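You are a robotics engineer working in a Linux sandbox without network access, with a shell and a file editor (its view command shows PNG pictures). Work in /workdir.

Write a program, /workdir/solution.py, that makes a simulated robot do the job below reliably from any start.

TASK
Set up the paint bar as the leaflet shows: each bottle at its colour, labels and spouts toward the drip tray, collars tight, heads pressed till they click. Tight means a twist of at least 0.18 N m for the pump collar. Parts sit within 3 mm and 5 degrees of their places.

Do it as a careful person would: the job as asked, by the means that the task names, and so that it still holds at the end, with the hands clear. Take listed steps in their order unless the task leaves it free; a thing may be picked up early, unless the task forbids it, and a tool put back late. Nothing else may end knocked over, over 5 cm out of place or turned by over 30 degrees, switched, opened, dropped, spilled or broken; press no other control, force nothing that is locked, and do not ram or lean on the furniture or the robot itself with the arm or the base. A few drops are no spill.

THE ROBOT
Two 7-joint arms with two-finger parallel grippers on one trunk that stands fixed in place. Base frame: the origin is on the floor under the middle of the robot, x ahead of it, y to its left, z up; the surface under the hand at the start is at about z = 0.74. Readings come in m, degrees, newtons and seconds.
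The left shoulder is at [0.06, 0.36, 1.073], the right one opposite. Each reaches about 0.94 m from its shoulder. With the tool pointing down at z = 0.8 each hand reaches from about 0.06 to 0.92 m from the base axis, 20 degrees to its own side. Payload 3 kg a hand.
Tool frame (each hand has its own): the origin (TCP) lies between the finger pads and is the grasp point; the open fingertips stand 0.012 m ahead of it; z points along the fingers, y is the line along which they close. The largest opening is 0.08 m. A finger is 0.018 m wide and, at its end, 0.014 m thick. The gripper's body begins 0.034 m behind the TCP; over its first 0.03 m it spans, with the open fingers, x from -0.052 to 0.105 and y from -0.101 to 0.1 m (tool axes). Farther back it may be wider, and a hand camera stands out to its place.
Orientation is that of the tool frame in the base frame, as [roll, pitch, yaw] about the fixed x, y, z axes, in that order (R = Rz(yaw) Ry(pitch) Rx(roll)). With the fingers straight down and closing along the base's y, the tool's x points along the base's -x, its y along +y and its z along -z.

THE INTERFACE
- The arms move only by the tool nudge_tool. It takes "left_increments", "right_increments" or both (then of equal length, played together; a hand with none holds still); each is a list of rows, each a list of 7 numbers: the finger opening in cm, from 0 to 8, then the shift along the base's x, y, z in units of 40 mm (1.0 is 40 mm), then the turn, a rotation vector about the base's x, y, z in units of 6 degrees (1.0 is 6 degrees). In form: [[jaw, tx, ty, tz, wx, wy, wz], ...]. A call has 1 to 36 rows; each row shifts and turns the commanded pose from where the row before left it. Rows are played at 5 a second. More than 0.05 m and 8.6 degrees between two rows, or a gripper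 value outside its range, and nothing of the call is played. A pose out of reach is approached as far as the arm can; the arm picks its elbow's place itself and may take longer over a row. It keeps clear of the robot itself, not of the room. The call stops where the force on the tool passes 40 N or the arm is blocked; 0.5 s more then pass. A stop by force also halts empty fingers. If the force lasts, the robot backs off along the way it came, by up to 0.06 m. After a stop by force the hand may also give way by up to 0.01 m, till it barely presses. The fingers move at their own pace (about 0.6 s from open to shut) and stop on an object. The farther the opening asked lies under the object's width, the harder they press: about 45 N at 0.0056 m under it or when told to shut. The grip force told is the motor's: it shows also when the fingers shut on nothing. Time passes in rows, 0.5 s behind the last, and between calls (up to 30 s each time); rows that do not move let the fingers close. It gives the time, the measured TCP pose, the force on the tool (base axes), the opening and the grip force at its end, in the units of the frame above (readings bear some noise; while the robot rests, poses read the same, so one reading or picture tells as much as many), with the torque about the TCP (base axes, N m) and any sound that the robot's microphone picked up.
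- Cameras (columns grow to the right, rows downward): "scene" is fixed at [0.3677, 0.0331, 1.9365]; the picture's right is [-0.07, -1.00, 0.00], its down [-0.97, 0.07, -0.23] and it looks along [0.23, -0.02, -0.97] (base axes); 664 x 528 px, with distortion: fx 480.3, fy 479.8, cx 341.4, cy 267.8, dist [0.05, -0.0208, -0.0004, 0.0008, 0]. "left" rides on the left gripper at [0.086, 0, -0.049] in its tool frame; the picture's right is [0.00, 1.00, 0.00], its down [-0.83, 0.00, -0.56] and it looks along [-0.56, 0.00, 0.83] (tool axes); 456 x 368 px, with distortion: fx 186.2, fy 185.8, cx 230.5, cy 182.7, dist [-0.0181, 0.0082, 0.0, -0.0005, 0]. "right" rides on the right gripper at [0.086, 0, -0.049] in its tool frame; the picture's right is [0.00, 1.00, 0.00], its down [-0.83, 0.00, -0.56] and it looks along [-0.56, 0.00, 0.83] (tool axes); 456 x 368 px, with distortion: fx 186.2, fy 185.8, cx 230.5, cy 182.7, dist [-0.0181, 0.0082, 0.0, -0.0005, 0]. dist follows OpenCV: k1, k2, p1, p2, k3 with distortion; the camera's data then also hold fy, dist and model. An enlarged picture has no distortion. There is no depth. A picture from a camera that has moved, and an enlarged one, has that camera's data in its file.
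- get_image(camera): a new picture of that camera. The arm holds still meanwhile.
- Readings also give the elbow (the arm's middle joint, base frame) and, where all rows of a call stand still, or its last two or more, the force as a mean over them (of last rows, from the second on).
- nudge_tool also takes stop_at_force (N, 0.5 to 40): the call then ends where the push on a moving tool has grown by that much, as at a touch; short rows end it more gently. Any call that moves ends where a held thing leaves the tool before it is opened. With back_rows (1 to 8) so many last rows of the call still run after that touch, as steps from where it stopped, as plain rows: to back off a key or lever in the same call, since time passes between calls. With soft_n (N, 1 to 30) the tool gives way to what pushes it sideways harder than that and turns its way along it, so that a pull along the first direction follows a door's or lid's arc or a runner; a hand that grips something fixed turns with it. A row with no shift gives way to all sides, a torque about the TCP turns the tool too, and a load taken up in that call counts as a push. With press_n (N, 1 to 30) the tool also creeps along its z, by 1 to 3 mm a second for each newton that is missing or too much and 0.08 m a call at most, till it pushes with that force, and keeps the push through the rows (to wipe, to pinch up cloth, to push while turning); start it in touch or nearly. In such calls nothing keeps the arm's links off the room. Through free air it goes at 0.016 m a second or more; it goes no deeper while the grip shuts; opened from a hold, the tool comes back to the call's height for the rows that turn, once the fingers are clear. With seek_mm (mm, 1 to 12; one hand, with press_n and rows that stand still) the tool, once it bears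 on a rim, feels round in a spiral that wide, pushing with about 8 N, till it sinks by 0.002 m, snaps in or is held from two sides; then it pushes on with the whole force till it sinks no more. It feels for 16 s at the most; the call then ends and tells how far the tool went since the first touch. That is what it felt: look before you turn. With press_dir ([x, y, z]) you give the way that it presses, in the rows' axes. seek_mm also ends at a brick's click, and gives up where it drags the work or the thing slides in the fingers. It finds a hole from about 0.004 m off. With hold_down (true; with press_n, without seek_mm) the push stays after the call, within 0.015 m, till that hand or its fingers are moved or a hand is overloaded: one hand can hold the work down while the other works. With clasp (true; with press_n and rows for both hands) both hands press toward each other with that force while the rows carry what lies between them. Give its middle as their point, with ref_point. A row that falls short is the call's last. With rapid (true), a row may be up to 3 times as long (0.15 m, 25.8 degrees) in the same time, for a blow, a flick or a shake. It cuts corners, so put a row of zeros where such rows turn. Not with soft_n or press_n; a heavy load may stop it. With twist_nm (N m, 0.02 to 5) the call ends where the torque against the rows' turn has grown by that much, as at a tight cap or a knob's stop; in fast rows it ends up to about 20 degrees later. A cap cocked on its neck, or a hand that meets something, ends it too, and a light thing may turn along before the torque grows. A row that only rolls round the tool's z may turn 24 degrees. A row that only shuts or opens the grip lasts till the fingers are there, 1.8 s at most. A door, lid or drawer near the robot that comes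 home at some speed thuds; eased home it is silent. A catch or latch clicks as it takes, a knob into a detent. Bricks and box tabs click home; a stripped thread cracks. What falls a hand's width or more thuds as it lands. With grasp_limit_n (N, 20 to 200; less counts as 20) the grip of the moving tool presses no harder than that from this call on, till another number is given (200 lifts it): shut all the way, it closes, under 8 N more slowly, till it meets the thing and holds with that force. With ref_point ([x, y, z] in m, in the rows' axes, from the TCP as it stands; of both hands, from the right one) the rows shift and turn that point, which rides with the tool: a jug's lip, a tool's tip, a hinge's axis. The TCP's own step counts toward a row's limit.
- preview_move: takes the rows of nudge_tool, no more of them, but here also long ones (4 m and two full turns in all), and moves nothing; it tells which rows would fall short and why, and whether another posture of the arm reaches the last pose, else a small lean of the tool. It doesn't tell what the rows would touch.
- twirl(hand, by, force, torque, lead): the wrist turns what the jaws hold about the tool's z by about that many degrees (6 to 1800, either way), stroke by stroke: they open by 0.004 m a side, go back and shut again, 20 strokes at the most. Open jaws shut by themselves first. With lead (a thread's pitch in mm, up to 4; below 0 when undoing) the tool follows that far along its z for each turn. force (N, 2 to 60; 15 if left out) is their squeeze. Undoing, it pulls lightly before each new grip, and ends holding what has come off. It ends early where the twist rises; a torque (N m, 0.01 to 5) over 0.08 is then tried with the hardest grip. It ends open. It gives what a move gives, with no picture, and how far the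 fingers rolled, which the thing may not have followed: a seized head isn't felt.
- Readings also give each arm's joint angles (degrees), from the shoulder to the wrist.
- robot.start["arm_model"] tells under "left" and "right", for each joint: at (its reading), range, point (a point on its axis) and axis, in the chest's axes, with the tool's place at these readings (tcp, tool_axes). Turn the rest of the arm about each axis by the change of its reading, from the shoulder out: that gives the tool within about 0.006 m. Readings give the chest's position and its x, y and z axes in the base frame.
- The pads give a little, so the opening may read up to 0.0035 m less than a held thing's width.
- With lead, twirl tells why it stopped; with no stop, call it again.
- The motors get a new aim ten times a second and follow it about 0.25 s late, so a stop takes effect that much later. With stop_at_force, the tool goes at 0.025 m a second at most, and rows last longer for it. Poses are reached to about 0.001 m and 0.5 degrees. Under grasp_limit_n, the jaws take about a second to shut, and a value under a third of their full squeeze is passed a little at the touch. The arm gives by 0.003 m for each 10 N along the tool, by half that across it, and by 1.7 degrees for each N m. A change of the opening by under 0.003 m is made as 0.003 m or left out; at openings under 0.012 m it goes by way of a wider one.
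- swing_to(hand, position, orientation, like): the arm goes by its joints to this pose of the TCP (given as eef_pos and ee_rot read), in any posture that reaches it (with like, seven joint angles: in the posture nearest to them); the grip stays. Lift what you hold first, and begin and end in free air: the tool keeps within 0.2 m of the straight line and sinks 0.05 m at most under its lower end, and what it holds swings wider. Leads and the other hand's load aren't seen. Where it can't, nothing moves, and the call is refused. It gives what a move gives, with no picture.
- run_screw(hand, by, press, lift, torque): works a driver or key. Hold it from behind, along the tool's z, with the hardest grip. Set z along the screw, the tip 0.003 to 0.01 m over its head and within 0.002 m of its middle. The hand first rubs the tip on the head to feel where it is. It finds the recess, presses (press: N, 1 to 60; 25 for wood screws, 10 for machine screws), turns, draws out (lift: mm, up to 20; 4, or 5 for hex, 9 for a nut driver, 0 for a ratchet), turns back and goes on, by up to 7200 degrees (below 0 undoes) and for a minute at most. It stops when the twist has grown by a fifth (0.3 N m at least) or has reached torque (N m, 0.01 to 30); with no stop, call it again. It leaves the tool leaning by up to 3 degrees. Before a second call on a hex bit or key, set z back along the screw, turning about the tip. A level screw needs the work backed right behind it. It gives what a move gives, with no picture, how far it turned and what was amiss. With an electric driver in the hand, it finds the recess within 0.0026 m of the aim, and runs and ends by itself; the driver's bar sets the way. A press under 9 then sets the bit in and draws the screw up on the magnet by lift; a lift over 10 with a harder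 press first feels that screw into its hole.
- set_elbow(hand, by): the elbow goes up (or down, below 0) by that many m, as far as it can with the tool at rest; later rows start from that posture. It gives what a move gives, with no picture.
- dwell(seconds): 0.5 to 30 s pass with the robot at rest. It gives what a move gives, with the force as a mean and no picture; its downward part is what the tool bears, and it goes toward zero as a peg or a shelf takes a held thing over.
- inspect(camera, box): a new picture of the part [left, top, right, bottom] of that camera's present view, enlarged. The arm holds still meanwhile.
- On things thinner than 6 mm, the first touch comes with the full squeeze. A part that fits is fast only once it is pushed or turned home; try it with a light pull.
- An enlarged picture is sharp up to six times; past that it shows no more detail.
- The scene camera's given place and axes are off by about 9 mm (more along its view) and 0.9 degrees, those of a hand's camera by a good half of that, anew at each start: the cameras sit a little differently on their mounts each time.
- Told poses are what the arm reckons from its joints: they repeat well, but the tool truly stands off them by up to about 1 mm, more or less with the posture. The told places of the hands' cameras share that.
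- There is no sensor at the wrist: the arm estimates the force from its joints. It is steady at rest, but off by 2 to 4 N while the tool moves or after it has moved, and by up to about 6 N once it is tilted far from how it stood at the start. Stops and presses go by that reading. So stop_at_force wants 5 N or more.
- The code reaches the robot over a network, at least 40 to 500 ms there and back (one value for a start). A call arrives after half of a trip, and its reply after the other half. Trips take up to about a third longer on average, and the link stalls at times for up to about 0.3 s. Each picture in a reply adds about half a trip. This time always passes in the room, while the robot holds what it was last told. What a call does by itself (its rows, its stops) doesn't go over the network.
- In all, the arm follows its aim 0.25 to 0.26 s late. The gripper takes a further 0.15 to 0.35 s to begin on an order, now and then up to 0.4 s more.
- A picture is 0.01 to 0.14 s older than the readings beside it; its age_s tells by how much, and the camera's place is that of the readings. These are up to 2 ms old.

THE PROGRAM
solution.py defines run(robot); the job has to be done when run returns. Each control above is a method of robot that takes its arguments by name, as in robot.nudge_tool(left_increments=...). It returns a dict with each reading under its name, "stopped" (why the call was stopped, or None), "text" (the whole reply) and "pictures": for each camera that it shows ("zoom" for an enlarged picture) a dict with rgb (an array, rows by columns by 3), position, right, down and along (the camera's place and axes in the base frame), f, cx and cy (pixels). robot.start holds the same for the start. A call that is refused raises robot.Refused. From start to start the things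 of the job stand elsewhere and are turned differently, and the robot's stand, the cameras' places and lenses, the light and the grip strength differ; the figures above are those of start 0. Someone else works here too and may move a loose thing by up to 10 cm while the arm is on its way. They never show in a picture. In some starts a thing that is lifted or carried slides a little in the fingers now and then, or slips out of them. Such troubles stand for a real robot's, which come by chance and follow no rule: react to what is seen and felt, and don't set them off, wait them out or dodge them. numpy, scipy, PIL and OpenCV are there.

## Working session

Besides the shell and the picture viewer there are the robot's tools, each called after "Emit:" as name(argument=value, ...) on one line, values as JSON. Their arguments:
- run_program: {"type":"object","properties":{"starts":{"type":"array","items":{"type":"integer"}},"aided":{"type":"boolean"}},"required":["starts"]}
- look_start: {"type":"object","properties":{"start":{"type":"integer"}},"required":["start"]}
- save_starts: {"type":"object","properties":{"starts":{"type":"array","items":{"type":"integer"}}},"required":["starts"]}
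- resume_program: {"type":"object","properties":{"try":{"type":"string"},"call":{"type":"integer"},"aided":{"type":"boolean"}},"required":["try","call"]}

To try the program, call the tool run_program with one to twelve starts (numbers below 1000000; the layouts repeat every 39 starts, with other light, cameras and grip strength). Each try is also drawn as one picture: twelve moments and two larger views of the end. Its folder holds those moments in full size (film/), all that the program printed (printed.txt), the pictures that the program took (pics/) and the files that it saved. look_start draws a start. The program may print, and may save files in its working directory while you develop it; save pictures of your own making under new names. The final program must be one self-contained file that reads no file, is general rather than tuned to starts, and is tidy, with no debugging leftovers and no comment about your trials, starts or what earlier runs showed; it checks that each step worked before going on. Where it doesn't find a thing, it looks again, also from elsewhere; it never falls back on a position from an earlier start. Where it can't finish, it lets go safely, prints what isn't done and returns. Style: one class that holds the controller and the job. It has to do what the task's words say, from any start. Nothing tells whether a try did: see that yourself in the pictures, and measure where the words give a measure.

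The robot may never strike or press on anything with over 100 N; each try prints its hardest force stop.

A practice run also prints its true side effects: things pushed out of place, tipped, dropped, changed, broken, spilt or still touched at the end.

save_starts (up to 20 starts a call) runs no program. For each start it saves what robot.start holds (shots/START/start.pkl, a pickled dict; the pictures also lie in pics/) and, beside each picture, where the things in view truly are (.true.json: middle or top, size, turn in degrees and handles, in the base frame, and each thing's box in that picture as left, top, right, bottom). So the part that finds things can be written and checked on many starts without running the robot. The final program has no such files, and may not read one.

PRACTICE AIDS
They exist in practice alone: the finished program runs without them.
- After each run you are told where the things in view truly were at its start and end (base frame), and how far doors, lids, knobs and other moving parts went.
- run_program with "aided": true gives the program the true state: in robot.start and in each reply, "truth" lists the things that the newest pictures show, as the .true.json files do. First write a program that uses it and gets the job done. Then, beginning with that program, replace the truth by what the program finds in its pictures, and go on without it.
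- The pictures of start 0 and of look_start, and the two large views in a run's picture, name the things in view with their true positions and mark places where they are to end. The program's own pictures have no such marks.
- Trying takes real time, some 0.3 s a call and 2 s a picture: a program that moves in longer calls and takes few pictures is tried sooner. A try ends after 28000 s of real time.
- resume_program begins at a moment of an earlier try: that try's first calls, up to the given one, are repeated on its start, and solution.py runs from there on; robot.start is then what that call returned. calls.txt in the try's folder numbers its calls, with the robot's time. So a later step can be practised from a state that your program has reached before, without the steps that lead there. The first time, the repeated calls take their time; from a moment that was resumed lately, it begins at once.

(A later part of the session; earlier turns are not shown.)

```bash
cd /workdir; sed -n 1,420p dev/p2_job.py
```

```text
# ---------------------------------------------------------------------------- grips and room

HANDS = {"left": 1, "right": -1}
ALL_ROUND = range(0, 360, 30)

# Where on a part the TCP goes, the headings and leans of the tool, the opening before, the width held
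# and how much less the grip is liked.
GRIPS = {
    "stand": [((0, 3.8, 34), (0, 180), (0, 15, 30, -15), 30, 10.7, 0)]
             + [((x, 30, 34), (90, 270), (0, 12), 44, 24, 0.5) for x in (-37, 37)],
    "tray": [((0, y, 20), (0, 180), (0, 15, 30), 18, 3, 0) for y in (-24.4, 24.4)]
            + [((x, 0, 20), (90, 270), (0, 15), 18, 3, 1.5) for x in (-106.4, 106.4)],
    "grate": [((x, 0, 23), (90, 270), (0, 15, 30), 20, 3.6, 0) for x in (-37, 37)]
             + [((x, 0, 28), (0, 180), (0, 15), 38, 24, 5) for x in (-37, 37)],
    "bottle": [((0, 0, 104), ALL_ROUND, (0, 15, 30), 50, 26.5, 0)],
    "barrel": [((0, 0, 17), ALL_ROUND, (0, 12, 24, 36), 36, 14, 0)],
    "collar": [((0, 0, 19), range(0, 360, 15), (0,), 52, 35, 0)],
    "head": [((0, 0, 22), (90, 270), (0, 12, 24), 46, 27, 0), ((0, 0, 22), (65, 115, 245, 295), (0, 12, 24), 46, 27, 1)],
}
DRAG_GRIPS = ([((x, 34, 34), (90, 270), (0, 12), 40, 19, 0) for x in (-108.5, 108.5)]
              + [((x, y, 34), (0, 180), (0, 15, 30), 30, 10.7, 1) for x in POCKETS for y in (3.8, 64.6)])


def make_seat(base, pose, turns=(0,), entry=8.0, rest=0.0, leeway=5.0):
    """On what and where a part sits and how it may be turned; how far above that it enters and first
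    rests, and how much higher a touch may come before it means that the part is caught."""
    return SimpleNamespace(base=base, pose=pose, turns=turns, entry=entry, rest=rest, leeway=leeway)


def aimed(point, heading, lean=0.0):
    """A tool pose with the fingers down, the camera looking along the heading and leaning that way."""
    return shift(*point) @ turn(z=heading) @ turn(y=-lean) @ np.diag([-1.0, 1.0, -1.0, 1.0])


def heading_of(tool):
    return np.degrees(np.arctan2(-tool[..., 1, 0] - tool[..., 0, 1], tool[..., 1, 1] - tool[..., 0, 0]))


def make_grips(table):
    grips = []
    for point, headings, leans, opening, width, cost in table:
        for heading, lean in itertools.product(headings, leans):
            rise = 12 * np.cos(np.radians(lean)) + 10.5 * abs(np.sin(np.radians(lean))) - 12
            grips.append(SimpleNamespace(pose=aimed(point + rise * UP, heading, lean), opening=opening, width=width,
                                         cost=cost + abs(lean) / 12))
    return grips


@functools.lru_cache
def surface(kind):
    """Points on a part's edges and flat ends."""
    points = []
    for is_round, low, high in SOLIDS[kind]:
        if is_round:
            points += [ring(radius, z, 12)[0][0] for radius in (high[0], high[0] / 2) for z in (low[2], high[2])]
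            continue
        for gaps in ((6, 999, 999), (999, 6, 999), (999, 999, 12), (18, 18, 999)):
            ticks = [np.linspace(a, b, int((b - a) / gap) + 2) for a, b, gap in zip(low, high, gaps)]
            points.append(np.array(list(itertools.product(*ticks))))
    return np.vstack(points)


def gap_to(points, solids):
    """The least distance from the points to the solids."""
    least = 99.0
    for is_round, low, high in solids if len(points) else []:
        outside = np.maximum(low - points, points - high)
        if is_round:
            outside[:, :2] = np.c_[np.hypot(points[:, 0], points[:, 1]) - high[0], -np.ones(len(points))]
        least = min(least, np.sqrt((np.maximum(outside, 0.0) ** 2).sum(1).min()))
    return least


def lowest(pose, solids):
    return carry(pose, np.vstack([corners(solid) for solid in solids]))[:, 2].min()


def room_for(tool, opening, obstacles):
    """How far the gripper's body and its fingers stay from the obstacle points and the table."""
    points = carry(inverse(tool), obstacles)
    points = points[(np.abs(points[:, :2]) < 140).all(1) & (points[:, 2] < 40)]
    solids = [(is_round, np.r_[low[:2], min(low[2], -100)], high) for is_round, low, high in gripper_solids(opening)]
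    return [min(gap_to(points, group), lowest(tool, group) - TABLE) for group in (solids[:6], solids[6:])]


# ---------------------------------------------------------------------------- the controller and the job

FLAT = (5, 5, 2, 0.05, 0.05, 5)
TILTED = (5, 5, 5, 8, 8, 5)
SEEN = 0.5
PITCH, THREAD, TIGHT = 3.0, 900.0, 0.2
NATURAL_JOINTS = [-22, -20, 0, 135, 0, 65, -22]


class PaintBar:
    """Finds the parts with the hand cameras and puts them together in the leaflet's order."""

    def __init__(self, robot):
        self.robot, self.reading = robot, robot.start
        self.openings = dict.fromkeys(HANDS, 80.0)
        self.lenses = {hand: robot.start["pictures"][hand] for hand in HANDS}
        self.mounts = {hand: inverse(self.tool(hand)) @ self.told_camera(self.lenses[hand]) for hand in HANDS}
        self.slack = dict.fromkeys(HANDS, 6.0)
        chest = np.array(robot.start["chest position"])
        self.shoulders = {hand: 1000 * (chest + robot.start["arm_model"][hand]["point"][0]) for hand in HANDS}
        self.things = []
        self.stand, self.board, self.leaflet, self.tray, self.grate = (
            self.add(kind) for kind in ("stand", "board", "leaflet", "tray", "grate"))
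        self.bottles = [self.add("bottle", paint) for paint in PAINTS]
        self.collars = [self.add("collar") for _ in PAINTS]
        self.barrels = [self.add("barrel", base=self.board, pose=shift(x, 92.5, 96)) for x in RACK_PLACES]
        self.heads = [self.add("head", base=self.board, pose=shift(x, 12.5, 20)) for x in RACK_PLACES]
        self.pockets = {}

    # ------------------------------------------------------------------------ what is where

    def add(self, kind, paint=None, base=None, pose=None):
        """A thing's pose is counted from its base: another thing, a hand or, with none, the robot."""
        thing = SimpleNamespace(number=len(self.things), kind=kind, paint=paint, base=base, pose=pose, done=False,
                                name=f"{paint} {kind}" if paint else kind, shots=[], twists=[], fast=False)
        self.things.append(thing)
        return thing

    def frame(self, base):
        if base is None:
            return np.eye(4)
        return self.tool(base) if isinstance(base, str) else self.where(base)

    def where(self, thing):
        return self.frame(thing.base) @ thing.pose

    def set_where(self, thing, pose):
        thing.pose = inverse(self.frame(thing.base)) @ pose

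    def rebase(self, thing, base):
        pose = self.where(thing)
        thing.base = base
        self.set_where(thing, pose)

    def root(self, thing):
        return self.root(thing.base) if isinstance(thing.base, SimpleNamespace) else thing

    def held(self, hand):
        return next((thing for thing in self.things if thing.base == hand), None)

    def others(self, *left_out):
        """The things that have been found and are in no hand."""
        return [thing for thing in self.things if self.root(thing).pose is not None
                and not isinstance(thing.base, str) and not any(thing is other for other in left_out)]

    def obstacles(self, *left_out):
        return np.vstack([carry(self.where(thing), surface(thing.kind)) for thing in self.others(*left_out)]
                         + [np.zeros((1, 3))])

    def safe_height(self):
        return 18 + max([TABLE + 136] + [carry(self.where(thing), surface(thing.kind))[:, 2].max()
                                         for thing in self.others(self.leaflet)])

    # ------------------------------------------------------------------------ moving the arms

    def tool(self, hand):
        pose = shift(*(1000 * np.array(self.reading[hand + "_eef_pos"])))
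        pose[:3, :3] = Rotation.from_euler("xyz", self.reading[hand + "_ee_rot"], degrees=True).as_matrix()
        return pose

    def width(self, hand):
        return 1000 * self.reading[hand + "_width"]

    def posture(self, hand, tool):
        """The wrist's distance from the shoulder, the heading at the middle of its roll, and the roll."""
        arm, fingers = tool[..., :3, 3] - self.shoulders[hand], tool[..., :3, 2]
        flange = arm - 207 * fingers
        along = (flange * fingers).sum(-1)
        reach = np.hypot(along, np.linalg.norm(np.cross(flange, fingers), axis=-1) - 88)
        middle = np.degrees(np.arctan2(arm[..., 1], arm[..., 0])) - 45 * HANDS[hand]
        return reach, middle, wrap(heading_of(tool) - middle)

    def strain(self, hand, tool):
        """How awkward a tool pose is for the arm; infinite where it is out of reach."""
        reach, _, roll = self.posture(hand, tool)
        cost = (np.maximum(reach - 660, 0) / 22) ** 2 + (np.maximum(np.abs(roll) - 110, 0) / 25) ** 2
        return np.where((reach < 710) & (reach > 240) & (np.abs(roll) < 148), cost, np.inf)

    def route(self, hand, start, goal, pace, spin=8.0):
        """Poses from start to goal, turning the way that keeps the wrist within its range."""
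        ends = []
        for pose in (start, goal):
            heading = sum(self.posture(hand, pose)[1:])
            ends.append(np.r_[pose[:3, 3], heading, rotvec(pose @ inverse(aimed((0, 0, 0), heading)))])
        span = ends[1] - ends[0]
        count = np.ceil(max(np.linalg.norm(span[:3]) / pace, (abs(span[3]) + np.linalg.norm(span[4:])) / spin))
        return [shift(*value[:3]) @ turn(*value[4:]) @ aimed((0, 0, 0), value[3])
                for value in np.linspace(*ends, int(count) + 1)[1:]]

    def drive(self, hand, poses, opening=None, rest=1, **guard):
        """Leads the tool through the poses.  False if something stopped it."""
        if opening is not None:
            self.openings[hand] = opening
        steps = [difference(pose, before) for before, pose in zip([self.tool(hand)] + poses, poses)]
        rows = [[self.openings[hand] / 10] + (step / (40, 40, 40, 6, 6, 6)).tolist()
                for step in steps + [np.zeros(6)] * rest]
        for first in range(0, len(rows), 36):
            self.reading = self.robot.nudge_tool(**{hand + "_increments": rows[first:first + 36]}, **guard)
            load = self.held(hand)
            if load and (self.width(hand) < load.width / 2 or "left the tool" in (self.reading["stopped"] or "")):
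                self.rebase(load, None)
                raise RuntimeError(f"the {load.name} has slipped out of the fingers")
            if self.reading["stopped"]:
                return False
        return True

    def move(self, hand, goal, pace, **options):
        return self.drive(hand, self.route(hand, self.tool(hand), goal, pace), **options)

    def rise(self, hand, height, pace=10):
        if not self.move(hand, self.within_reach(hand, shift(z=height) @ self.tool(hand)), pace):
            raise RuntimeError("the hand was stopped on its way up")

    def settle(self, hand, goal):
        """A short move in free air, corrected until the readings agree with the goal."""
        for gain in (1.0, 0.6, 0.6):
            miss = difference(goal, self.tool(hand))
            if np.linalg.norm(miss[:3]) < 0.5 and np.linalg.norm(miss[3:]) < 0.25:
                return
            if not self.move(hand, nudged(self.tool(hand), gain * miss), 8):
                raise RuntimeError("the hand was stopped above its goal")
        if np.linalg.norm(difference(goal, self.tool(hand))[:3]) > 2:
            raise RuntimeError("the arm falls short of its goal")

    def lower(self, hand, goal, pace=3.0, force=7):
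        """Goes to the goal gently.  True if it ended at a touch."""
        return not self.move(hand, goal, pace, stop_at_force=force)

    def set_jaws(self, hand, opening, squeeze=200):
        self.drive(hand, [], opening=opening, rest=3, grasp_limit_n=squeeze)

    def within_reach(self, hand, tool):
        inward = unit((self.shoulders[hand] - tool[:3, 3]) * (1, 1, 0))
        while self.posture(hand, tool)[0] > 712:
            tool = shift(*(2 * inward)) @ tool
        return tool

    def underside(self, hand, tool):
        """The height of the lowest point of the gripper and what it holds."""
        load = self.held(hand)
        heights = [lowest(tool, gripper_solids(self.openings[hand]))]
        return min(heights + ([lowest(tool @ load.pose, SOLIDS[load.kind])] if load else []))

    def room_along(self, hand, poses):
        obstacles, load = self.obstacles(), self.held(hand)
        gaps = [min(room_for(pose, self.openings[hand], obstacles)) for pose in poses]
        if load:
            gaps += [gap_to(carry(inverse(pose @ load.pose), obstacles), SOLIDS[load.kind]) for pose in poses]
        return min(gaps, default=99.0)

    def travel(self, hand, goal, opening=None, height=None):
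        """Goes up, across above all things, and down to the goal."""
        if opening is not None:
            self.openings[hand] = opening
        start, pace = self.tool(hand), 25 if self.held(hand) else 40
        for extra in range(0, 181, 20):
            floor = (height or self.safe_height()) + extra
            up, over = (self.within_reach(hand, shift(z=max(0, floor - self.underside(hand, pose))) @ pose)
                        for pose in (start, goal))
            across = self.route(hand, up, over, pace)
            if self.room_along(hand, across[::2]) > 9:
                break
        if not self.drive(hand, self.route(hand, start, up, pace) + across + self.route(hand, over, goal, 15)):
            raise RuntimeError("the hand was stopped on its way")
        if abs(self.reading[hand + "_joint angles"][2]) > 25:
            self.reading = self.robot.set_elbow(hand=hand, by=0.3)

    def park(self, hand):
        goal = aimed((470, 530 * HANDS[hand], TABLE + 380), 0)
        if np.linalg.norm(self.tool(hand)[:3, 3] - goal[:3, 3]) > 20:
            self.travel(hand, goal)
        if abs(self.reading[hand + "_joint angles"][2]) > 25:
            self.reading = self.robot.swing_to(hand=hand, position=self.reading[hand + "_eef_pos"],
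                                               orientation=self.reading[hand + "_ee_rot"], like=NATURAL_JOINTS)

    def use(self, hand):
        """Gets the other hand out of the way."""
        self.park(next(other for other in HANDS if other != hand))

    # ------------------------------------------------------------------------ looking

    @staticmethod
    def told_camera(picture):
        pose = shift(*(1000 * np.array(picture["position"])))
        pose[:3, :3] = Rotation.from_matrix(np.c_[picture["right"], picture["down"], picture["along"]]).as_matrix()
        return pose

    def camera(self, shot):
        return shot.tool @ self.mounts[shot.hand]

    def shoot(self, hand, things=(), margin=14.0):
        """A picture from where the hand is: enlarged round the things, or whole."""
        if things:
            lens = self.lenses[hand]
            size = np.array(lens["rgb"].shape[1::-1])
            points = carry(inverse(self.tool(hand) @ self.mounts[hand]),
                           np.vstack([carry(self.where(thing), surface(thing.kind)) for thing in things]))
            depth = np.maximum(points[:, 2:], 40.0)
            low, high = (np.clip((lens["cx"], lens["cy"]) + lens["f"] * bound((points[:, :2] + pad) / depth, axis=0),
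                                 0, size) for bound, pad in ((np.min, -margin), (np.max, margin)))
            half = max(((high - low) / size).max(), 1 / 6) * size / 2
            middle = np.clip((low + high) / 2, half, size - half)
            reply = self.robot.inspect(camera=hand, box=np.rint(np.r_[middle - half, middle + half]).astype(int).tolist())
        else:
            reply = self.robot.get_image(camera=hand)
        self.reading = {**self.reading, **reply}
        shot = make_shot(reply["pictures"]["zoom" if things else hand], hand, self.tool(hand), self.width(hand),
                         self.mounts[hand], self.slack[hand])
        load = self.held(hand)
        shot.load = [(load, self.where(load))] if load else []
        return shot

    def views(self, thing, shots):
        """Each shot with its camera and the solids that may hide the thing in it."""
        near = [(other, self.where(other)) for other in self.others(thing, self.leaflet)
                if np.linalg.norm(self.where(other)[:2, 3] - self.where(thing)[:2, 3]) < 280]
        return [(shot, self.camera(shot),
                 [(pose, SOLIDS[other.kind]) for other, pose in near + shot.load if other is not thing])
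                for shot in shots]

    def vantages(self, hand, thing, count, slant=22, sideways=(0,), liked=None):
        """Tool poses from which the camera sees the thing well, from differing sides."""
        points = carry(self.where(thing), surface(thing.kind))
        points = points[points[:, 2] > points[:, 2].max() - 60]
        middle = (points.min(0) + points.max(0)) / 2
        radius = np.linalg.norm(points - middle, axis=1).max()
        points = points[::len(points) // 40 + 1]
        blockers = [(inverse(self.where(other)), SOLIDS[other.kind]) for other in self.others(thing, self.leaflet)
                    if np.linalg.norm(self.where(other)[:2, 3] - middle[:2]) < 230]
        floor, sheet, options = self.safe_height() + 2, carry(self.where(self.leaflet), surface("leaflet")), []
        for heading, lean, aside in itertools.product(range(0, 360, 20), (0, 15, 30), sideways):
            ray = aimed((0, 0, 0), heading, slant + lean)[:3, 2]
            tool = aimed((0, 0, 0), heading, lean)
            tool[:3, 3] = middle - max(150, 2 * radius) * ray + aside * tool[:3, 1] - carry(tool, self.mounts[hand][:3, 3])
            tool = shift(*(-ray * max(0, floor - self.underside(hand, tool)) / -ray[2])) @ tool
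            cost = float(self.strain(hand, tool)) + lean / 10
            if np.isfinite(cost) and min(room_for(tool, 80, sheet)) > 25:
                eye = (tool @ self.mounts[hand])[:3, 3]
                blocked = np.any([hidden(carry(back, points), carry(back, eye), solids) for back, solids in blockers]
                                 + [np.zeros(len(points), bool)], axis=0)
                cost += 10 * blocked.mean() + abs(self.posture(hand, tool)[2] - self.posture(hand, self.tool(hand))[2]) / 150
                cost += 0 if liked is None else abs(wrap(heading - liked)) / 15
                options.append((cost, heading, aside, tool))
        if not options:
            raise RuntimeError(f"the {hand} camera can't get a view of the {thing.name}")
        chosen, apart = [], min(90, 300 / count)
        for number in range(count):
            chosen.append(min(options, key=lambda option: option[0] + 9 * (option[2] != sideways[number % len(sideways)])
                              + sum(8 * max(0, 1 - abs(wrap(option[1] - other[1])) / apart) for other in chosen)))
        return sorted((option[3] for option in chosen), key=lambda tool: self.posture(hand, tool)[2])

    def look_at(self, hand, thing, count, margin=14.0, **wishes):
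        self.use(hand)
        shots = []
        for tool in self.vantages(hand, thing, count, **wishes):
            self.travel(hand, tool, opening=None if self.held(hand) else 80)
            shots.append(self.shoot(hand, [thing], margin))
        return shots

    def fit(self, thing, shots, radius, yaws=(0,)):
        """Looks for the thing's outline within radius of where it should be, and takes what it finds."""
        views, pose = self.views(thing, shots), self.where(thing)
        poses, spread = [nudged(pose, (0, 0, 0, 0, 0, yaw)) for yaw in yaws], FLAT
        if thing.kind in ("barrel", "head"):
            spread = (5, 5, 0.3 if thing.base is self.board else 2, 1, 1, 5)
        if thing.base is None:
            spread, poses = (5, 5, 0.3, 0.05, 0.05, 5), [shift(z=TABLE - pose[2, 3]) @ other for other in poses]
        if thing.kind == "collar" and thing.base is None:
            spread = TILTED
            poses = [shift(*pose[:2, 3], TABLE + z) for z in (0, 6)]
            poses += [shift(*pose[:2, 3], TABLE + 5) @ turn(*(15 * turn(z=way)[:3, 0])) for way in range(0, 360, 45)]
        if radius:
            pose = search_edges(thing.kind, poses, views, radius)
        found = fit_edges(thing.kind, pose, views, spread)
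        if found.share < SEEN or found.weakest < UNSURE + 0.05:
            return False
        self.set_where(thing, found.pose)
        thing.shots = shots
        return True

    def measure(self, hand, thing, radius=12, **wishes):
        yaws = (0,) if thing.kind in ("barrel", "collar") else np.arange(-6, 7, 1.5)
        return self.fit(thing, self.look_at(hand, thing, 2, **wishes), radius, yaws)

    def locate(self, hand, thing):
        """Measures the thing from close by, looking over the whole table again if it isn't there."""
        for _ in range(2):
            if self.measure(hand, thing):
                return
            self.survey()
        if not self.measure(hand, thing, 16, slant=32):
            raise RuntimeError(f"the {thing.name} can't be found")

    def still_there(self, hand, thing):
        """Takes one more picture of the thing.  False if that shows it gone; else it adds to the measure."""
        shot, before = self.shoot(hand, [thing], 8), self.where(thing)
        for windows in ((3, 2), (8, 6, 4, 3, 2)):
            found = fit_edges(thing.kind, before, self.views(thing, [shot]), (1, 1, 0.3, 0.3, 0.3, 1), windows)
            if found.share > SEEN and found.weakest > UNSURE - 0.05:
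                self.fit(thing, thing.shots + [shot], 0)
                return True
        return found.share == 0 and found.weakest == UNSURE

    def survey(self, refine=True):
        """Looks over the whole table with both cameras and finds all that lies loose on it."""
        shots = []
        for hand, side in HANDS.items():
            if self.held(hand) is None:
                self.use(hand)
                for x, y, heading in ((470, 420, 0), (470, 100, 0), (700, 100, 80), (700, 440, -80)):
                    self.travel(hand, aimed((x, side * y, TABLE + 370), side * heading), opening=80)
                    shots.append(self.shoot(hand))
                self.park(hand)
```

```bash
cd /workdir; sed -n 420,800p dev/p2_job.py
```

```text
                self.park(hand)
        for shot in shots:
            shot.shares = colour_shares(shot, self.camera(shot))
        loose = [thing for thing in self.things if thing.base is None
                 and (thing.pose is None or thing.kind == "collar" or not self.fit(thing, shots, 8))]
        for kind, paint in dict.fromkeys((thing.kind, thing.paint) for thing in loose):
            self.spot([thing for thing in loose if (thing.kind, thing.paint) == (kind, paint)], shots)
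        if refine:
            self.refine(shots)
        return shots

    def spot(self, things, shots):
        """Puts things of one sort at the best matches of their colours."""
        kind = things[0].kind
        yaws = {"bottle": (0,), "collar": (0,), "tray": range(0, 180, 4), "grate": range(0, 180, 4)}.get(kind, range(0, 360, 6))
        score, places, best_yaws = find_pattern(colour_pattern(kind, things[0].paint), shots, list(map(self.camera, shots)),
                                                ((280, 1020), (-640, 680)), yaws)
        for thing in things:
            peak = np.unravel_index(score.argmax(), score.shape)
            if score[peak] < 0.35:
                raise RuntimeError(f"the {thing.name} is nowhere to be seen")
            thing.pose = shift(*places[peak], TABLE) @ turn(z=best_yaws[peak])
            score[np.linalg.norm(places - places[peak], axis=2) < 32] = -1

    def refine(self, shots):
        for thing in self.things:
            if thing.base is None and thing.kind != "collar":
                yaws = range(0, 90, 6) if thing.kind == "bottle" else np.arange(-6, 7, 1.5)
                self.fit(thing, shots, 70 if thing is self.leaflet else 16, yaws)

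    def calibrate(self, hand):
        """Finds how the camera sits on the hand, from views of the stand from many sides."""
        shots = self.look_at(hand, self.stand, 6, margin=25, sideways=(-60, 60))
        views, pose = self.views(self.stand, shots), self.where(self.stand)
        pose[2, 3] = TABLE
        pose = search_edges("stand", [nudged(pose, (0, 0, 0, 0, 0, yaw)) for yaw in np.arange(-6, 7, 1.5)], views, 16)
        found = fit_edges("stand", pose, views, (20, 20, 0.01, 0.01, 0.01, 5),
                          (16, 14, 12, 10, 8, 6, 5, 4, 3, 2, 2), [6, 6, 6, 0.7, 0.7, 0.7])
        if found.weakest < 0.6:
            raise RuntimeError("the stand isn't where it was seen")
        self.stand.pose, self.mounts[hand], self.slack[hand] = found.pose, self.mounts[hand] @ found.mount, 1.5
        return shots

    def read_strips(self, shots):
        """Which pocket bears which colour."""
        evidence = np.zeros((3, 3))
        for shot in shots:
            shares = colour_shares(shot, self.camera(shot))
            for column, x in enumerate(POCKETS):
                points = carry(inverse(self.camera(shot)) @ self.where(self.stand), line((x - 18, 3, 42), (x + 18, 3, 42), 9)[0])
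                evidence[:, column] += [sample(shares[paint], project(shot, points)[None]).mean() for paint in PAINTS]
        order = max(itertools.permutations(range(3)), key=lambda order: evidence[range(3), order].sum())
        if evidence[range(3), order].min() < 1:
            raise RuntimeError("the colours on the stand can't be read")
        self.pockets = {paint: POCKETS[column] for paint, column in zip(PAINTS, order)}

    def label_turn(self, bottle, shots):
        """By how much the bottle's frame must be turned for its front to be the label; None if not seen yet.

        The label is told by its print: the other faces are smooth.
        """
        area = np.array(list(itertools.product(range(-12, 13, 3), [-24.3], range(46, 77, 3))))
        details = {}
        for quarter, (shot, camera, blockers) in itertools.product(range(0, 360, 90), self.views(bottle, shots)):
            face = self.where(bottle) @ turn(z=quarter)
            points, eye = carry(face, area), camera[:3, 3]
            pixels = project(shot, carry(inverse(camera), points))[None]
            seen = sample(shot.free, pixels)[0] > 0.99
            for place, solids in blockers:
                seen &= ~hidden(carry(inverse(place), points), carry(inverse(place), eye), solids, -2)
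            whiteness = np.where(seen, np.log(sample(shot.image, pixels)[0].min(1) + 60), np.nan)
            bends = np.abs(np.diff(whiteness.reshape(9, -1), 2))
            if unit(eye - points.mean(0)) @ face[:3, 1] < -0.2 and np.isfinite(bends).sum() > 30:
                details.setdefault(quarter, []).append(np.nanmean(bends))
        labels = [quarter for quarter, values in details.items() if np.median(values) > 0.085]
        labels = labels or [quarter for quarter in range(0, 360, 90) if quarter not in details]
        return labels[0] if len(labels) == 1 else None

    def find_label(self, hand, bottle):
        shots = list(bottle.shots)
        for count in (0, 3, 5):
            shots += self.look_at(hand, bottle, count, slant=40) if count else []
            quarter = self.label_turn(bottle, shots)
            if quarter is not None:
                bottle.pose = bottle.pose @ turn(z=quarter)
                return
        raise RuntimeError(f"the label of the {bottle.name} can't be made out")

    # ------------------------------------------------------------------------ planning

    def seats(self):
        """Each part in its turn, with its seat."""
        yield self.tray, make_seat(self.stand, shift(0, RECESS_Y, 10), (0, 180), 6, leeway=4)
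        yield self.grate, make_seat(self.tray, shift(z=3), (0, 180), 13, leeway=7)
        for bottle in self.bottles:
            yield bottle, make_seat(self.stand, shift(self.pockets[bottle.paint], POCKET_Y, 12), (0,), 30, leeway=15)
        for bottle, barrel in zip(self.bottles, self.barrels):
            yield barrel, make_seat(bottle, shift(z=112), ALL_ROUND, 85, leeway=15)
        for barrel, collar in zip(self.barrels, self.collars):
            yield collar, make_seat(barrel, shift(z=-12), ALL_ROUND, 52, 7.5)
        for barrel, head in zip(self.barrels, self.heads):
            yield head, make_seat(barrel, shift(z=26), (0,), 14, 10.5)

    def goal(self, seat, yaw=0.0):
        """Where a part is to end: upright, and turned like the stand (the grate like its tray)."""
        if seat.base in (None, self.board):
            return self.frame(seat.base) @ seat.pose
        like = self.tray if seat.base is self.tray else self.stand
        return shift(*(self.where(seat.base) @ seat.pose)[:3, 3]) @ turn(z=yaw_of(self.where(like)) + yaw)

    def plan(self, thing, seat, hands=HANDS, grips=None):
        """The hand, grip and final turn with which the thing is best taken and put on its seat, or None."""
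        grips, start = grips or make_grips(GRIPS[thing.kind]), self.where(thing)
        holds = np.array([grip.pose for grip in grips])
        goals = np.array([shift(z=seat.rest) @ self.goal(seat, yaw) for yaw in seat.turns])
        picks, places = start @ holds, goals[None] @ holds[:, None]
        options = []
        for hand in hands:
            costs = np.maximum(self.strain(hand, picks), self.strain(hand, shift(z=self.lift_for(thing)) @ picks))[:, None]
            costs = costs + np.maximum(self.strain(hand, places), self.strain(hand, shift(z=seat.entry - seat.rest + 20) @ places))
            costs += np.abs(self.posture(hand, picks)[2][:, None] - self.posture(hand, places)[2]) / 200
            costs += np.array([grip.cost for grip in grips])[:, None]
            options += [(costs[index], hand, index) for index in zip(*np.nonzero(np.isfinite(costs)))]
        obstacles, best, weighed = self.obstacles(thing), None, 0

        @functools.lru_cache(None)
        def crowding(number, place=None):
            tool = picks[number] if place is None else places[number, place]
            body, fingers = np.min([room_for(shift(z=z) @ tool, grips[number].opening, obstacles) for z in (0, 30)], axis=0)
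            return (max(0, 22 - body) / 7) ** 2 + (max(0, 5 - fingers) / 3) ** 2 if body > 4 and fingers > 0.5 else np.inf

        for cost, hand, (number, place) in sorted(options):
            if best and (cost > best.cost or weighed > 12):
                break
            if np.isfinite(crowding(number)) and np.isfinite(crowding(number, place)):
                cost, weighed = cost + crowding(number) + crowding(number, place), weighed + 1
                if best is None or cost < best.cost:
                    best = SimpleNamespace(cost=cost, hand=hand, grip=grips[number], yaw=seat.turns[place])
        return best

    @staticmethod
    def lift_for(thing):
        return 105 if thing.kind == "barrel" else 36

    def trouble_at(self, place):
        """How awkward the whole job would be with the stand at that place."""
        kept = [(thing.base, thing.pose) for thing in self.things]
        self.stand.pose, total = place, 0.0
        for thing, seat in self.seats():
            plan = self.plan(thing, seat)
            total += plan.cost if plan else 60
            thing.base, thing.pose = seat.base, seat.pose
        for thing, (base, pose) in zip(self.things, kept):
            thing.base, thing.pose = base, pose
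        return total

    def stand_places(self):
        """Free places for the stand that both arms reach, the likeliest first."""
        start, obstacles = self.where(self.stand), self.obstacles(self.stand)
        obstacles = np.unique(np.rint(obstacles[:, :2] / 6) * 6, axis=0)
        tools = np.array([aimed((x, POCKET_Y, 190), 0) for x in POCKETS])
        ranked = []
        for x, y, yaw in itertools.product(range(440, 781, 20), range(-200, 201, 20), range(-90, 91, 15)):
            place = shift(x, y, TABLE) @ turn(z=yaw_of(start) + yaw)
            reach = max(self.posture(hand, place @ tools)[0].max() for hand in HANDS)
            if reach < 700:
                gap = np.maximum(np.abs((obstacles - (x, y)) @ place[:2, :2]) - (118, 70), 0)
                gap = np.sqrt((gap ** 2).sum(1).min())
                if gap > 12:
                    effort = np.linalg.norm(place[:2, 3] - start[:2, 3]) / 60 + abs(yaw) / 25
                    ranked.append((effort + (max(0, reach - 650) / 12) ** 2 + (max(0, 60 - gap) / 12) ** 2, effort, place))
        chosen = []
        for _, effort, place in sorted(ranked, key=lambda item: item[0]):
            if len(chosen) < 5 and all(np.abs(difference(place, other) / (45, 45, 1, 1, 1, 25)).max() > 1 for _, other in chosen):
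                chosen.append((effort, place))
        return chosen

    # ------------------------------------------------------------------------ taking and putting

    def take(self, thing, plan):
        hand, grip = plan.hand, plan.grip
        top = carry(self.where(thing), surface(thing.kind))[:, 2].max()
        clear = top - (self.where(thing) @ grip.pose)[2, 3] + 18
        self.travel(hand, shift(z=clear + 25) @ self.where(thing) @ grip.pose, opening=grip.opening)
        if not self.still_there(hand, thing):
            raise RuntimeError(f"the {thing.name} has moved")
        target = self.where(thing) @ grip.pose
        self.settle(hand, shift(z=clear) @ target)
        if self.lower(hand, target, 5) and self.tool(hand)[2, 3] > target[2, 3] + 2:
            raise RuntimeError(f"the fingers met something above the {thing.name}")
        self.settle(hand, target)
        self.set_jaws(hand, 0)
        if not max(grip.width - 4, 0.8) < self.width(hand) < grip.width + 2.5:
            raise RuntimeError(f"the fingers missed the {thing.name}")
        thing.width, thing.origin = self.width(hand), make_seat(thing.base, thing.pose, (0,), self.lift_for(thing) - 20)
        self.rebase(thing, hand)
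        thing.as_taken = thing.pose

    def check_hold(self, hand, thing, shot):
        """Measures how the thing lies between the fingers, in which it may have slid down or turned."""
        views, pose, tool = self.views(thing, [shot]), self.where(thing), self.tool(hand)
        level, windows = shift(*tool[:3, 3]) @ turn(z=heading_of(tool)), (8, 6, 4, 3, 2, 2)
        best = fit_edges(thing.kind, pose, views, (0.7, 0.5, 0.5, 1, 1, 0.7), windows, frame=tool)
        for drop, pitch in itertools.product(range(0, 13, 3), (0, -6, 6) if best.share < 0.6 else (0,)):
            guess = shift(z=-drop) @ level @ turn(y=pitch) @ inverse(level) @ pose
            found = fit_edges(thing.kind, guess, views, (0.7, 0.5, 2, 1, 3, 0.7), windows, frame=level)
            found.share -= 0.04 + (drop + abs(pitch)) / 60
            best = max(best, found, key=lambda found: found.share)
        if best.share < 0.35:
            raise RuntimeError(f"the {thing.name} has shifted in the fingers")
        self.set_where(thing, best.pose)

    def put(self, thing, seat, hand, yaw=0.0):
        """Carries the thing over its seat, looks at both, and lowers it until it rests."""
        def tool_for(height):
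            return shift(z=height) @ self.goal(seat, yaw) @ inverse(thing.pose)

        for attempt in range(4):
            if attempt and seat.base:
                self.locate(hand, self.root(seat.base))
                self.locate(hand, seat.base)
            self.travel(hand, tool_for(seat.entry + 20))
            self.check_hold(hand, thing, self.shoot(hand, [thing], 12))
            if seat.base and not self.still_there(hand, self.root(seat.base)):
                continue
            if seat.base and seat.base.base:
                self.still_there(hand, seat.base)
            self.settle(hand, tool_for(seat.entry + 4))
            slid = max(0, (self.tool(hand) @ thing.as_taken - self.where(thing))[2, 3])
            touched = self.lower(hand, tool_for(seat.rest + 3)) or self.lower(hand, tool_for(seat.rest - 5 - slid), 1.5)
            if touched and self.tool(hand)[2, 3] - tool_for(seat.rest)[2, 3] < seat.leeway:
                if thing.kind != "head" or seat.base is self.board or self.press(hand):
                    return
            self.move(hand, tool_for(seat.entry + 20), 8)
        raise RuntimeError(f"the {thing.name} doesn't go into its place")

    def release(self, hand, opening, base=None):
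        thing = self.held(hand)
        if thing:
            self.rebase(thing, base)
        self.set_jaws(hand, opening)
        self.rise(hand, 50)

    def tighten(self, hand, collar):
        """Screws the collar down stroke by stroke, until the twist has risen and stays up.

        The squeeze is limited, so that the fingers slip on a tight collar and spare its thread.
        """
        centre = self.where(collar.base)[:3, 3] + 11 * UP
        middle, twists = self.posture(hand, aimed(centre, 0))[1], collar.twists
        for _ in range(6):
            self.set_jaws(hand, 44)
            start = aimed(centre + (0 if twists else 2.5) * UP, middle + 144)
            self.move(hand, start, 5)
            self.settle(hand, start)
            self.set_jaws(hand, 0, squeeze=35)
            if abs(self.width(hand) - 34) > 3:
                raise RuntimeError("the collar isn't between the fingers")
            for angle in range(24, 289, 24):
                if not self.move(hand, shift(z=-PITCH * angle / 360) @ start @ turn(z=angle), 5):
                    raise RuntimeError("the hand was stopped while turning the collar")
                twists.append(self.reading[hand + "_ft_torque"][2])
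                if 24 * len(twists) > THREAD + 60 and np.mean(twists[-4:]) - np.median(twists[:30]) > TIGHT:
                    self.drive(hand, [self.tool(hand) @ turn(z=-3)])
                    return
        raise RuntimeError("the collar doesn't get tight")

    def press(self, hand):
        """Presses straight down.  True once a click is heard."""
        for _ in range(14):
            going = self.drive(hand, [shift(z=-2) @ self.tool(hand)])
            if "snap" in self.reading["text"] or "click" in self.reading["text"]:
                return True
            if not going or self.reading[hand + "_wrist_force"][2] > 37:
                break
        return False

    def sits(self, thing, seat):
        """Whether the thing was last seen where it is to end."""
        pose = self.where(thing)
        miss = difference(pose, self.goal(seat))
        turned = min(abs(wrap(yaw_of(pose) - yaw_of(self.goal(seat, yaw)))) for yaw in seat.turns)
        return (np.linalg.norm(miss[:2]) < 2.5 and abs(miss[2]) < 2 and tilt_of(pose) < 3
                and (turned < 4 or seat.turns == ALL_ROUND))

    def check_seat(self, hand, thing, seat, yaw):
        liked = yaw_of(self.where(self.stand)) + 90 if thing.kind == "bottle" else None
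        self.set_where(thing, self.goal(seat, yaw))
        if not (self.measure(hand, thing, 4, liked=liked, slant=35 if thing.kind == "bottle" else 26) and self.sits(thing, seat)):
            raise RuntimeError(f"the {thing.name} doesn't sit right")

    def install(self, thing, seat):
        plan = self.plan(thing, seat)
        hand = plan.hand if plan else min(HANDS, key=lambda hand: np.linalg.norm(self.where(thing)[:3, 3] - self.shoulders[hand]))
        self.locate(hand, seat.base)
        self.locate(hand, thing)
        if thing.kind == "bottle":
            self.find_label(hand, thing)
        if self.sits(thing, seat) and (thing.fast or thing.kind not in ("collar", "head")):
            return
        plan = self.plan(thing, seat, [hand])
        if plan is None:
            raise RuntimeError(f"there is no way to take the {thing.name} to its place")
        self.take(thing, plan)
        if not (thing.twists or thing.fast):
            self.rise(hand, self.lift_for(thing), 6)
            self.put(thing, seat, hand, plan.yaw)
        self.rebase(thing, seat.base)
        if thing.kind == "collar":
            self.tighten(hand, thing)
        thing.fast = thing.kind in ("collar", "head")
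        self.release(hand, plan.grip.opening)
        self.check_seat(hand, thing, seat, plan.yaw)

    def let_go(self):
        """Leaves both hands empty and clear; what is still held goes back to where it came from."""
        for hand in HANDS:
            thing = self.held(hand)
            if thing:
                self.put(thing, thing.origin, hand)
            if thing or self.underside(hand, self.tool(hand)) < self.safe_height() - 10:
                self.release(hand, min(80, max(self.openings[hand], self.width(hand) + 14)), thing and thing.origin.base)

    def persist(self, step, *arguments):
        """Does a step; after a mishap it lets go, and begins the step again."""
        for tries_left in range(4, -1, -1):
            try:
                self.let_go()
                return step(*arguments)
            except (RuntimeError, self.robot.Refused) as trouble:
                print(trouble)
                if not tries_left:
                    raise

    # ------------------------------------------------------------------------ the job

    def shift_stand(self, place):
        plan = self.plan(self.stand, make_seat(None, place))
        if plan is None:
            raise RuntimeError("the stand is out of reach")
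        hand = plan.hand
        self.locate(hand, self.stand)
        self.take(self.stand, plan)
        self.rise(hand, 12, 3)
        self.travel(hand, shift(z=12) @ place @ inverse(self.stand.pose), height=TABLE + 12)
        self.lower(hand, shift(z=-1) @ place @ inverse(self.stand.pose), 2, 14)
        self.release(hand, plan.grip.opening)

    def set_up(self):
        shots = self.survey(refine=False)
        for hand in HANDS:
            close = self.calibrate(hand)
        self.read_strips(close)
        self.refine(shots)
        options = [(self.trouble_at(place) + effort + 6, place) for effort, place in self.stand_places()]
        cost, place = min(options + [(self.trouble_at(self.stand.pose), None)], key=lambda option: option[0])
        if place is not None:
            self.shift_stand(place)
            for hand in HANDS:
                self.calibrate(hand)

    def run(self):
        try:
            self.persist(self.set_up)
            for thing, seat in self.seats():
                self.persist(self.install, thing, seat)
                thing.done = True
        except (RuntimeError, self.robot.Refused) as trouble:
            print("Stopped:", trouble)
            return
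        for hand in HANDS:
            self.park(hand)


def run(robot):
    PaintBar(robot).run()
```

```bash
cd /workdir; cat dev/p3_dev.py; cat dev/build.sh; ls; ls dev
```

```text
# ======== development only ========
import time as _time, pickle as _pickle, traceback as _tb, os as _os
np.set_printoptions(suppress=True, precision=1, linewidth=220)
_OUT = open('out.txt', 'w'); _S = SimpleNamespace(all=[], states={}, truth=[], n=0, t=0, depth=0, calls=0, job=None, fits=[], shots={})
def _log(*a): print(f'{_S.calls:3d} {_S.t:5.0f} ' + ' ' * _S.depth, *a, file=_OUT, flush=True)
_OFF = dict(stand=(0,0,21),tray=(0,0,8),grate=(0,0,12.5),bottle=(0,0,56),barrel=(0,0,-22.5),collar=(0,0,8.5),head=(0,-25,14),board=(0,0,48),leaflet=(0,0,133))
def _vs(kind, pose):
    c = carry(pose, _OFF[kind]); ts = [t for t in _S.truth if (kind in t['name'] if kind != 'stand' else t['name'].endswith('stand'))]
    if not ts: return ''
    t = min(ts, key=lambda t: np.linalg.norm(np.array(t['centre']) * 1000 - c))
    sym = dict(tray=180, grate=180, bottle=90).get(kind, 360)
    y = '' if kind in ('barrel', 'collar') else f" dyaw {(yaw_of(pose) - t['yaw'] + sym / 2) % sym - sym / 2:.1f}"
    return f"err {c - np.array(t['centre']) * 1000}{y} tilt {tilt_of(pose):.1f}/{t['tilt']}"
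class _Robot:
    def __init__(s, r): s.r = r; s.start = r.start; s.Refused = r.Refused
    def __getattr__(s, name):
        def call(**k):
            _S.calls += 1; r = getattr(s.r, name)(**k); _S.t = r.get('t', _S.t)
            for t in r.get('truth') or []:
                _S.truth = [o for o in _S.truth if not (o['name'] == t['name'] and (not o['name'].startswith('pump') or np.linalg.norm(np.subtract(o['centre'], t['centre'])) < .02))] + [t]
            _S.all.append(dict(call=_S.calls, name=name, args=k, truth=r.get('truth'), **{kk: v for kk, v in r.items() if kk not in ('pictures', 'truth', 'args', 'name')}))
            heard = [x for x in r['text'].split('\n') if x.startswith('heard')]
            if name == 'nudge_tool':
                h = 'left' if 'left_increments' in k else 'right'
                if r['stopped'] or heard or 'twist_nm' in k or 'stop_at_force' in k or _S.loud:
                    _log('  .', h, len(k[h + '_increments']), np.array(r[h + '_eef_pos']) * 1000, 'F', r[h + '_wrist_force'], 'T', r[h + '_ft_torque'], 'w', r[h + '_width'], (r['stopped'] or '')[:90], heard or '')
            elif name in ('swing_to',) or heard: _log('  .', name, heard)
            if name in ('set_elbow', 'swing_to') and abs(r[k['hand'] + '_joint angles'][2]) > 45: _log('  . joints', r[k['hand'] + '_joint angles'])
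            if 'out of reach' in r['text'] and name == 'nudge_tool': _log('  . SHORT', [x for x in r['text'].split('\n') if 'out of reach' in x][0][:200])
            return r
        return call
_S.loud = _S.quiet = False
_fit_edges = fit_edges
def fit_edges(kind, pose, views, *a, **k):
    res = _fit_edges(kind, pose, views, *a, **k); p, m, q = res.pose, res.mount, res.share
    if _S.quiet: return res
    _S.n += 1
    _log(f'  fit#{_S.n} {kind} n{len(views)} q {q:.2f}/{res.weakest:.2f} at {p[:3, 3]} {yaw_of(p):.1f} step {difference(p, pose)}', _vs(kind, p), *([f'mount {difference(m, np.eye(4)).round(2).tolist()}'] if np.abs(m - np.eye(4)).max() > .01 else []))
    ims = []
    _S.fits.append(dict(n=_S.n, kind=kind, prior=pose, result=p, q=q, args=(a, k), truth=[t for t in _S.truth if kind in t['name']], views=[(shot.call, cam, [(pp, next(n for n in SOLIDS if SOLIDS[n] is ss)) for pp, ss in bl]) for shot, cam, bl in views]))
    for shot, cam, bl in views[-3:]:
        im = np.clip(shot.image, 0, 255).astype(np.uint8)[..., ::-1].copy(); im[shot.free < .5] //= 2
        e = edge_samples(kind, p, shot, cam @ m, bl)
        if len(e.pixels):
            g, ok = nearest_edges(shot, e, 2)
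            for u, kk in zip(e.pixels, ok & (abs(g) < np.maximum(1.2, .4 * e.scale))): cv2.circle(im, tuple((u * 8).round().astype(int).tolist()), 8, (0, 255, 0) if kk else (0, 0, 255), -1, cv2.LINE_AA, 3)
        ims.append(cv2.resize(im, (456, 368)))
    cv2.imwrite(f'fit{_S.n:03d}.jpg', np.hstack(ims), [1, 88])
    return res
def _short(v):
    if isinstance(v, SimpleNamespace):
        if hasattr(v, 'grip'): return f'plan({v.hand} cost {v.cost:.1f} at {v.grip.pose[:3, 3]} head {heading_of(v.grip.pose):.0f} lean {180 - tilt_of(v.grip.pose):.0f} yaw {v.yaw})'
        return getattr(v, 'name', '') + str(getattr(v, 'number', ''))
    if isinstance(v, np.ndarray) and v.shape == (4, 4): return f'{v[:3, 3]}/{yaw_of(v):.0f}'
    if isinstance(v, list): return f'[{len(v)}]'
    return f'{v:.1f}' if isinstance(v, float) else str(v)
def _trace(name, loud=False):
    f = getattr(PaintBar, name)
    def g(self, *a, **k):
        _log(name, *map(_short, a)); _S.depth += 1; was = _S.loud; _S.loud = loud or was
        try: r = f(self, *a, **k)
        except RuntimeError as e:
            if not hasattr(e, 'told'): _log('!!', e); e.told = 1
            raise
        finally: _S.depth -= 1; _S.loud = was
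        if r is not None and not isinstance(r, list): _log(' ->', _short(r))
        return r
    setattr(PaintBar, name, g)
for _n in 'survey calibrate install let_goX take put check_seat find_label shift_stand recover set_aside stand_up drag_stand'.split():
    if hasattr(PaintBar, _n): _trace(_n)
_trace('press', True); _trace('tighten')
_tight = PaintBar.tighten
def _tight2(self, hand, c):
    try: _tight(self, hand, c)
    finally: _log('  twists', ' '.join(f'{100 * t:.0f}' for t in c.twists))
PaintBar.tighten = _tight2
_hold = PaintBar.check_hold
def _hold2(self, hand, thing, shot):
    before = self.where(thing); _S.quiet = 1
    try: _hold(self, hand, thing, shot)
    finally: _S.quiet = 0; fit_edges(thing.kind, self.where(thing), self.views(thing, [shot]), [.01] * 6, (2,)); _log('  hold moved', difference(self.where(thing), before))
PaintBar.check_hold = _hold2
_shoot = PaintBar.shoot
def _shoot2(self, *a, **k):
    s = _shoot(self, *a, **k); s.call = _S.calls
    _S.shots[s.call] = dict(hand=s.hand, tool=s.tool, f=s.f, centre=s.centre, camera=self.camera(s), width=self.width(s.hand), truth=list(_S.truth), jpg=cv2.imencode('.jpg', np.clip(s.image + .5, 0, 255).astype(np.uint8), [1, 97, cv2.IMWRITE_JPEG_SAMPLING_FACTOR, cv2.IMWRITE_JPEG_SAMPLING_FACTOR_444])[1], free=cv2.imencode('.png', (s.free * 255).astype(np.uint8))[1])
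    return s
PaintBar.shoot = _shoot2
_persist = PaintBar.persist
def _persist2(self, step, *a):
    shots = [t.shots for t in self.things]
    for t in self.things: t.shots = []
    _S.states[_S.calls] = _pickle.dumps({k: v for k, v in vars(self).items() if k not in ('robot', 'reading', 'lenses')})
    for t, sh in zip(self.things, shots): t.shots = sh
    return _persist(self, step, *a)
PaintBar.persist = _persist2
_STATE = None
def _job(robot):
    if 'arm_model' not in robot.start or not all(h in (robot.start.get('pictures') or {}) for h in HANDS):
        st = dict(robot.start); st['pictures'] = {}
        for h in HANDS: r = robot.get_image(camera=h); st['pictures'][h] = r['pictures'][h]
        st.setdefault('chest position', [0, 0, 1.073]); st.setdefault('arm_model', {h: {'point': [[.06, .36 * HANDS[h], 0]]} for h in HANDS})
        rb = _Robot(robot); rb.start = st
    else: rb = _Robot(robot)
    job = PaintBar(rb)
    if _STATE: vars(job).update(_pickle.loads(_STATE))
    return job
def _main(job): job.run()
def run(robot):
    t0 = _time.time(); job = _job(robot)
    try: _main(job)
    except Exception: _log(_tb.format_exc()); raise
    finally: _pickle.dump((_S.fits, _S.shots), open('fits.pkl', 'wb')); _pickle.dump((_S.all, _S.states), open('all.pkl', 'wb')); _log('end; real', round(_time.time() - t0), 'cpu', round(_time.process_time()))
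#!/bin/bash
cd /workdir; if [ "$1" = final ]; then cat dev/p1_vision.py dev/p2_job.py > solution.py; else cat dev/p1_vision.py dev/p2_job.py dev/p3_dev.py > solution.py; fi; python3 -m py_compile solution.py && wc -l solution.py
__pycache__
dev
pics
runs
shots
solution.py
start0
al.py
base.py
build.sh
draw.py
e1.py
exp_survey.py
lg.sh
m1.png
m2.png
m_bottle.py
m_parts.py
m_stand.py
m_stand2.py
meas.py
mont.py
moves.py
p1_vision.py
p2_job.py
p3_dev.py
press.py
rl.py
s.png
sheet.py
stand.pkl
stats.py
sum.py
t_find.py
t_fit.py
truth.py
```

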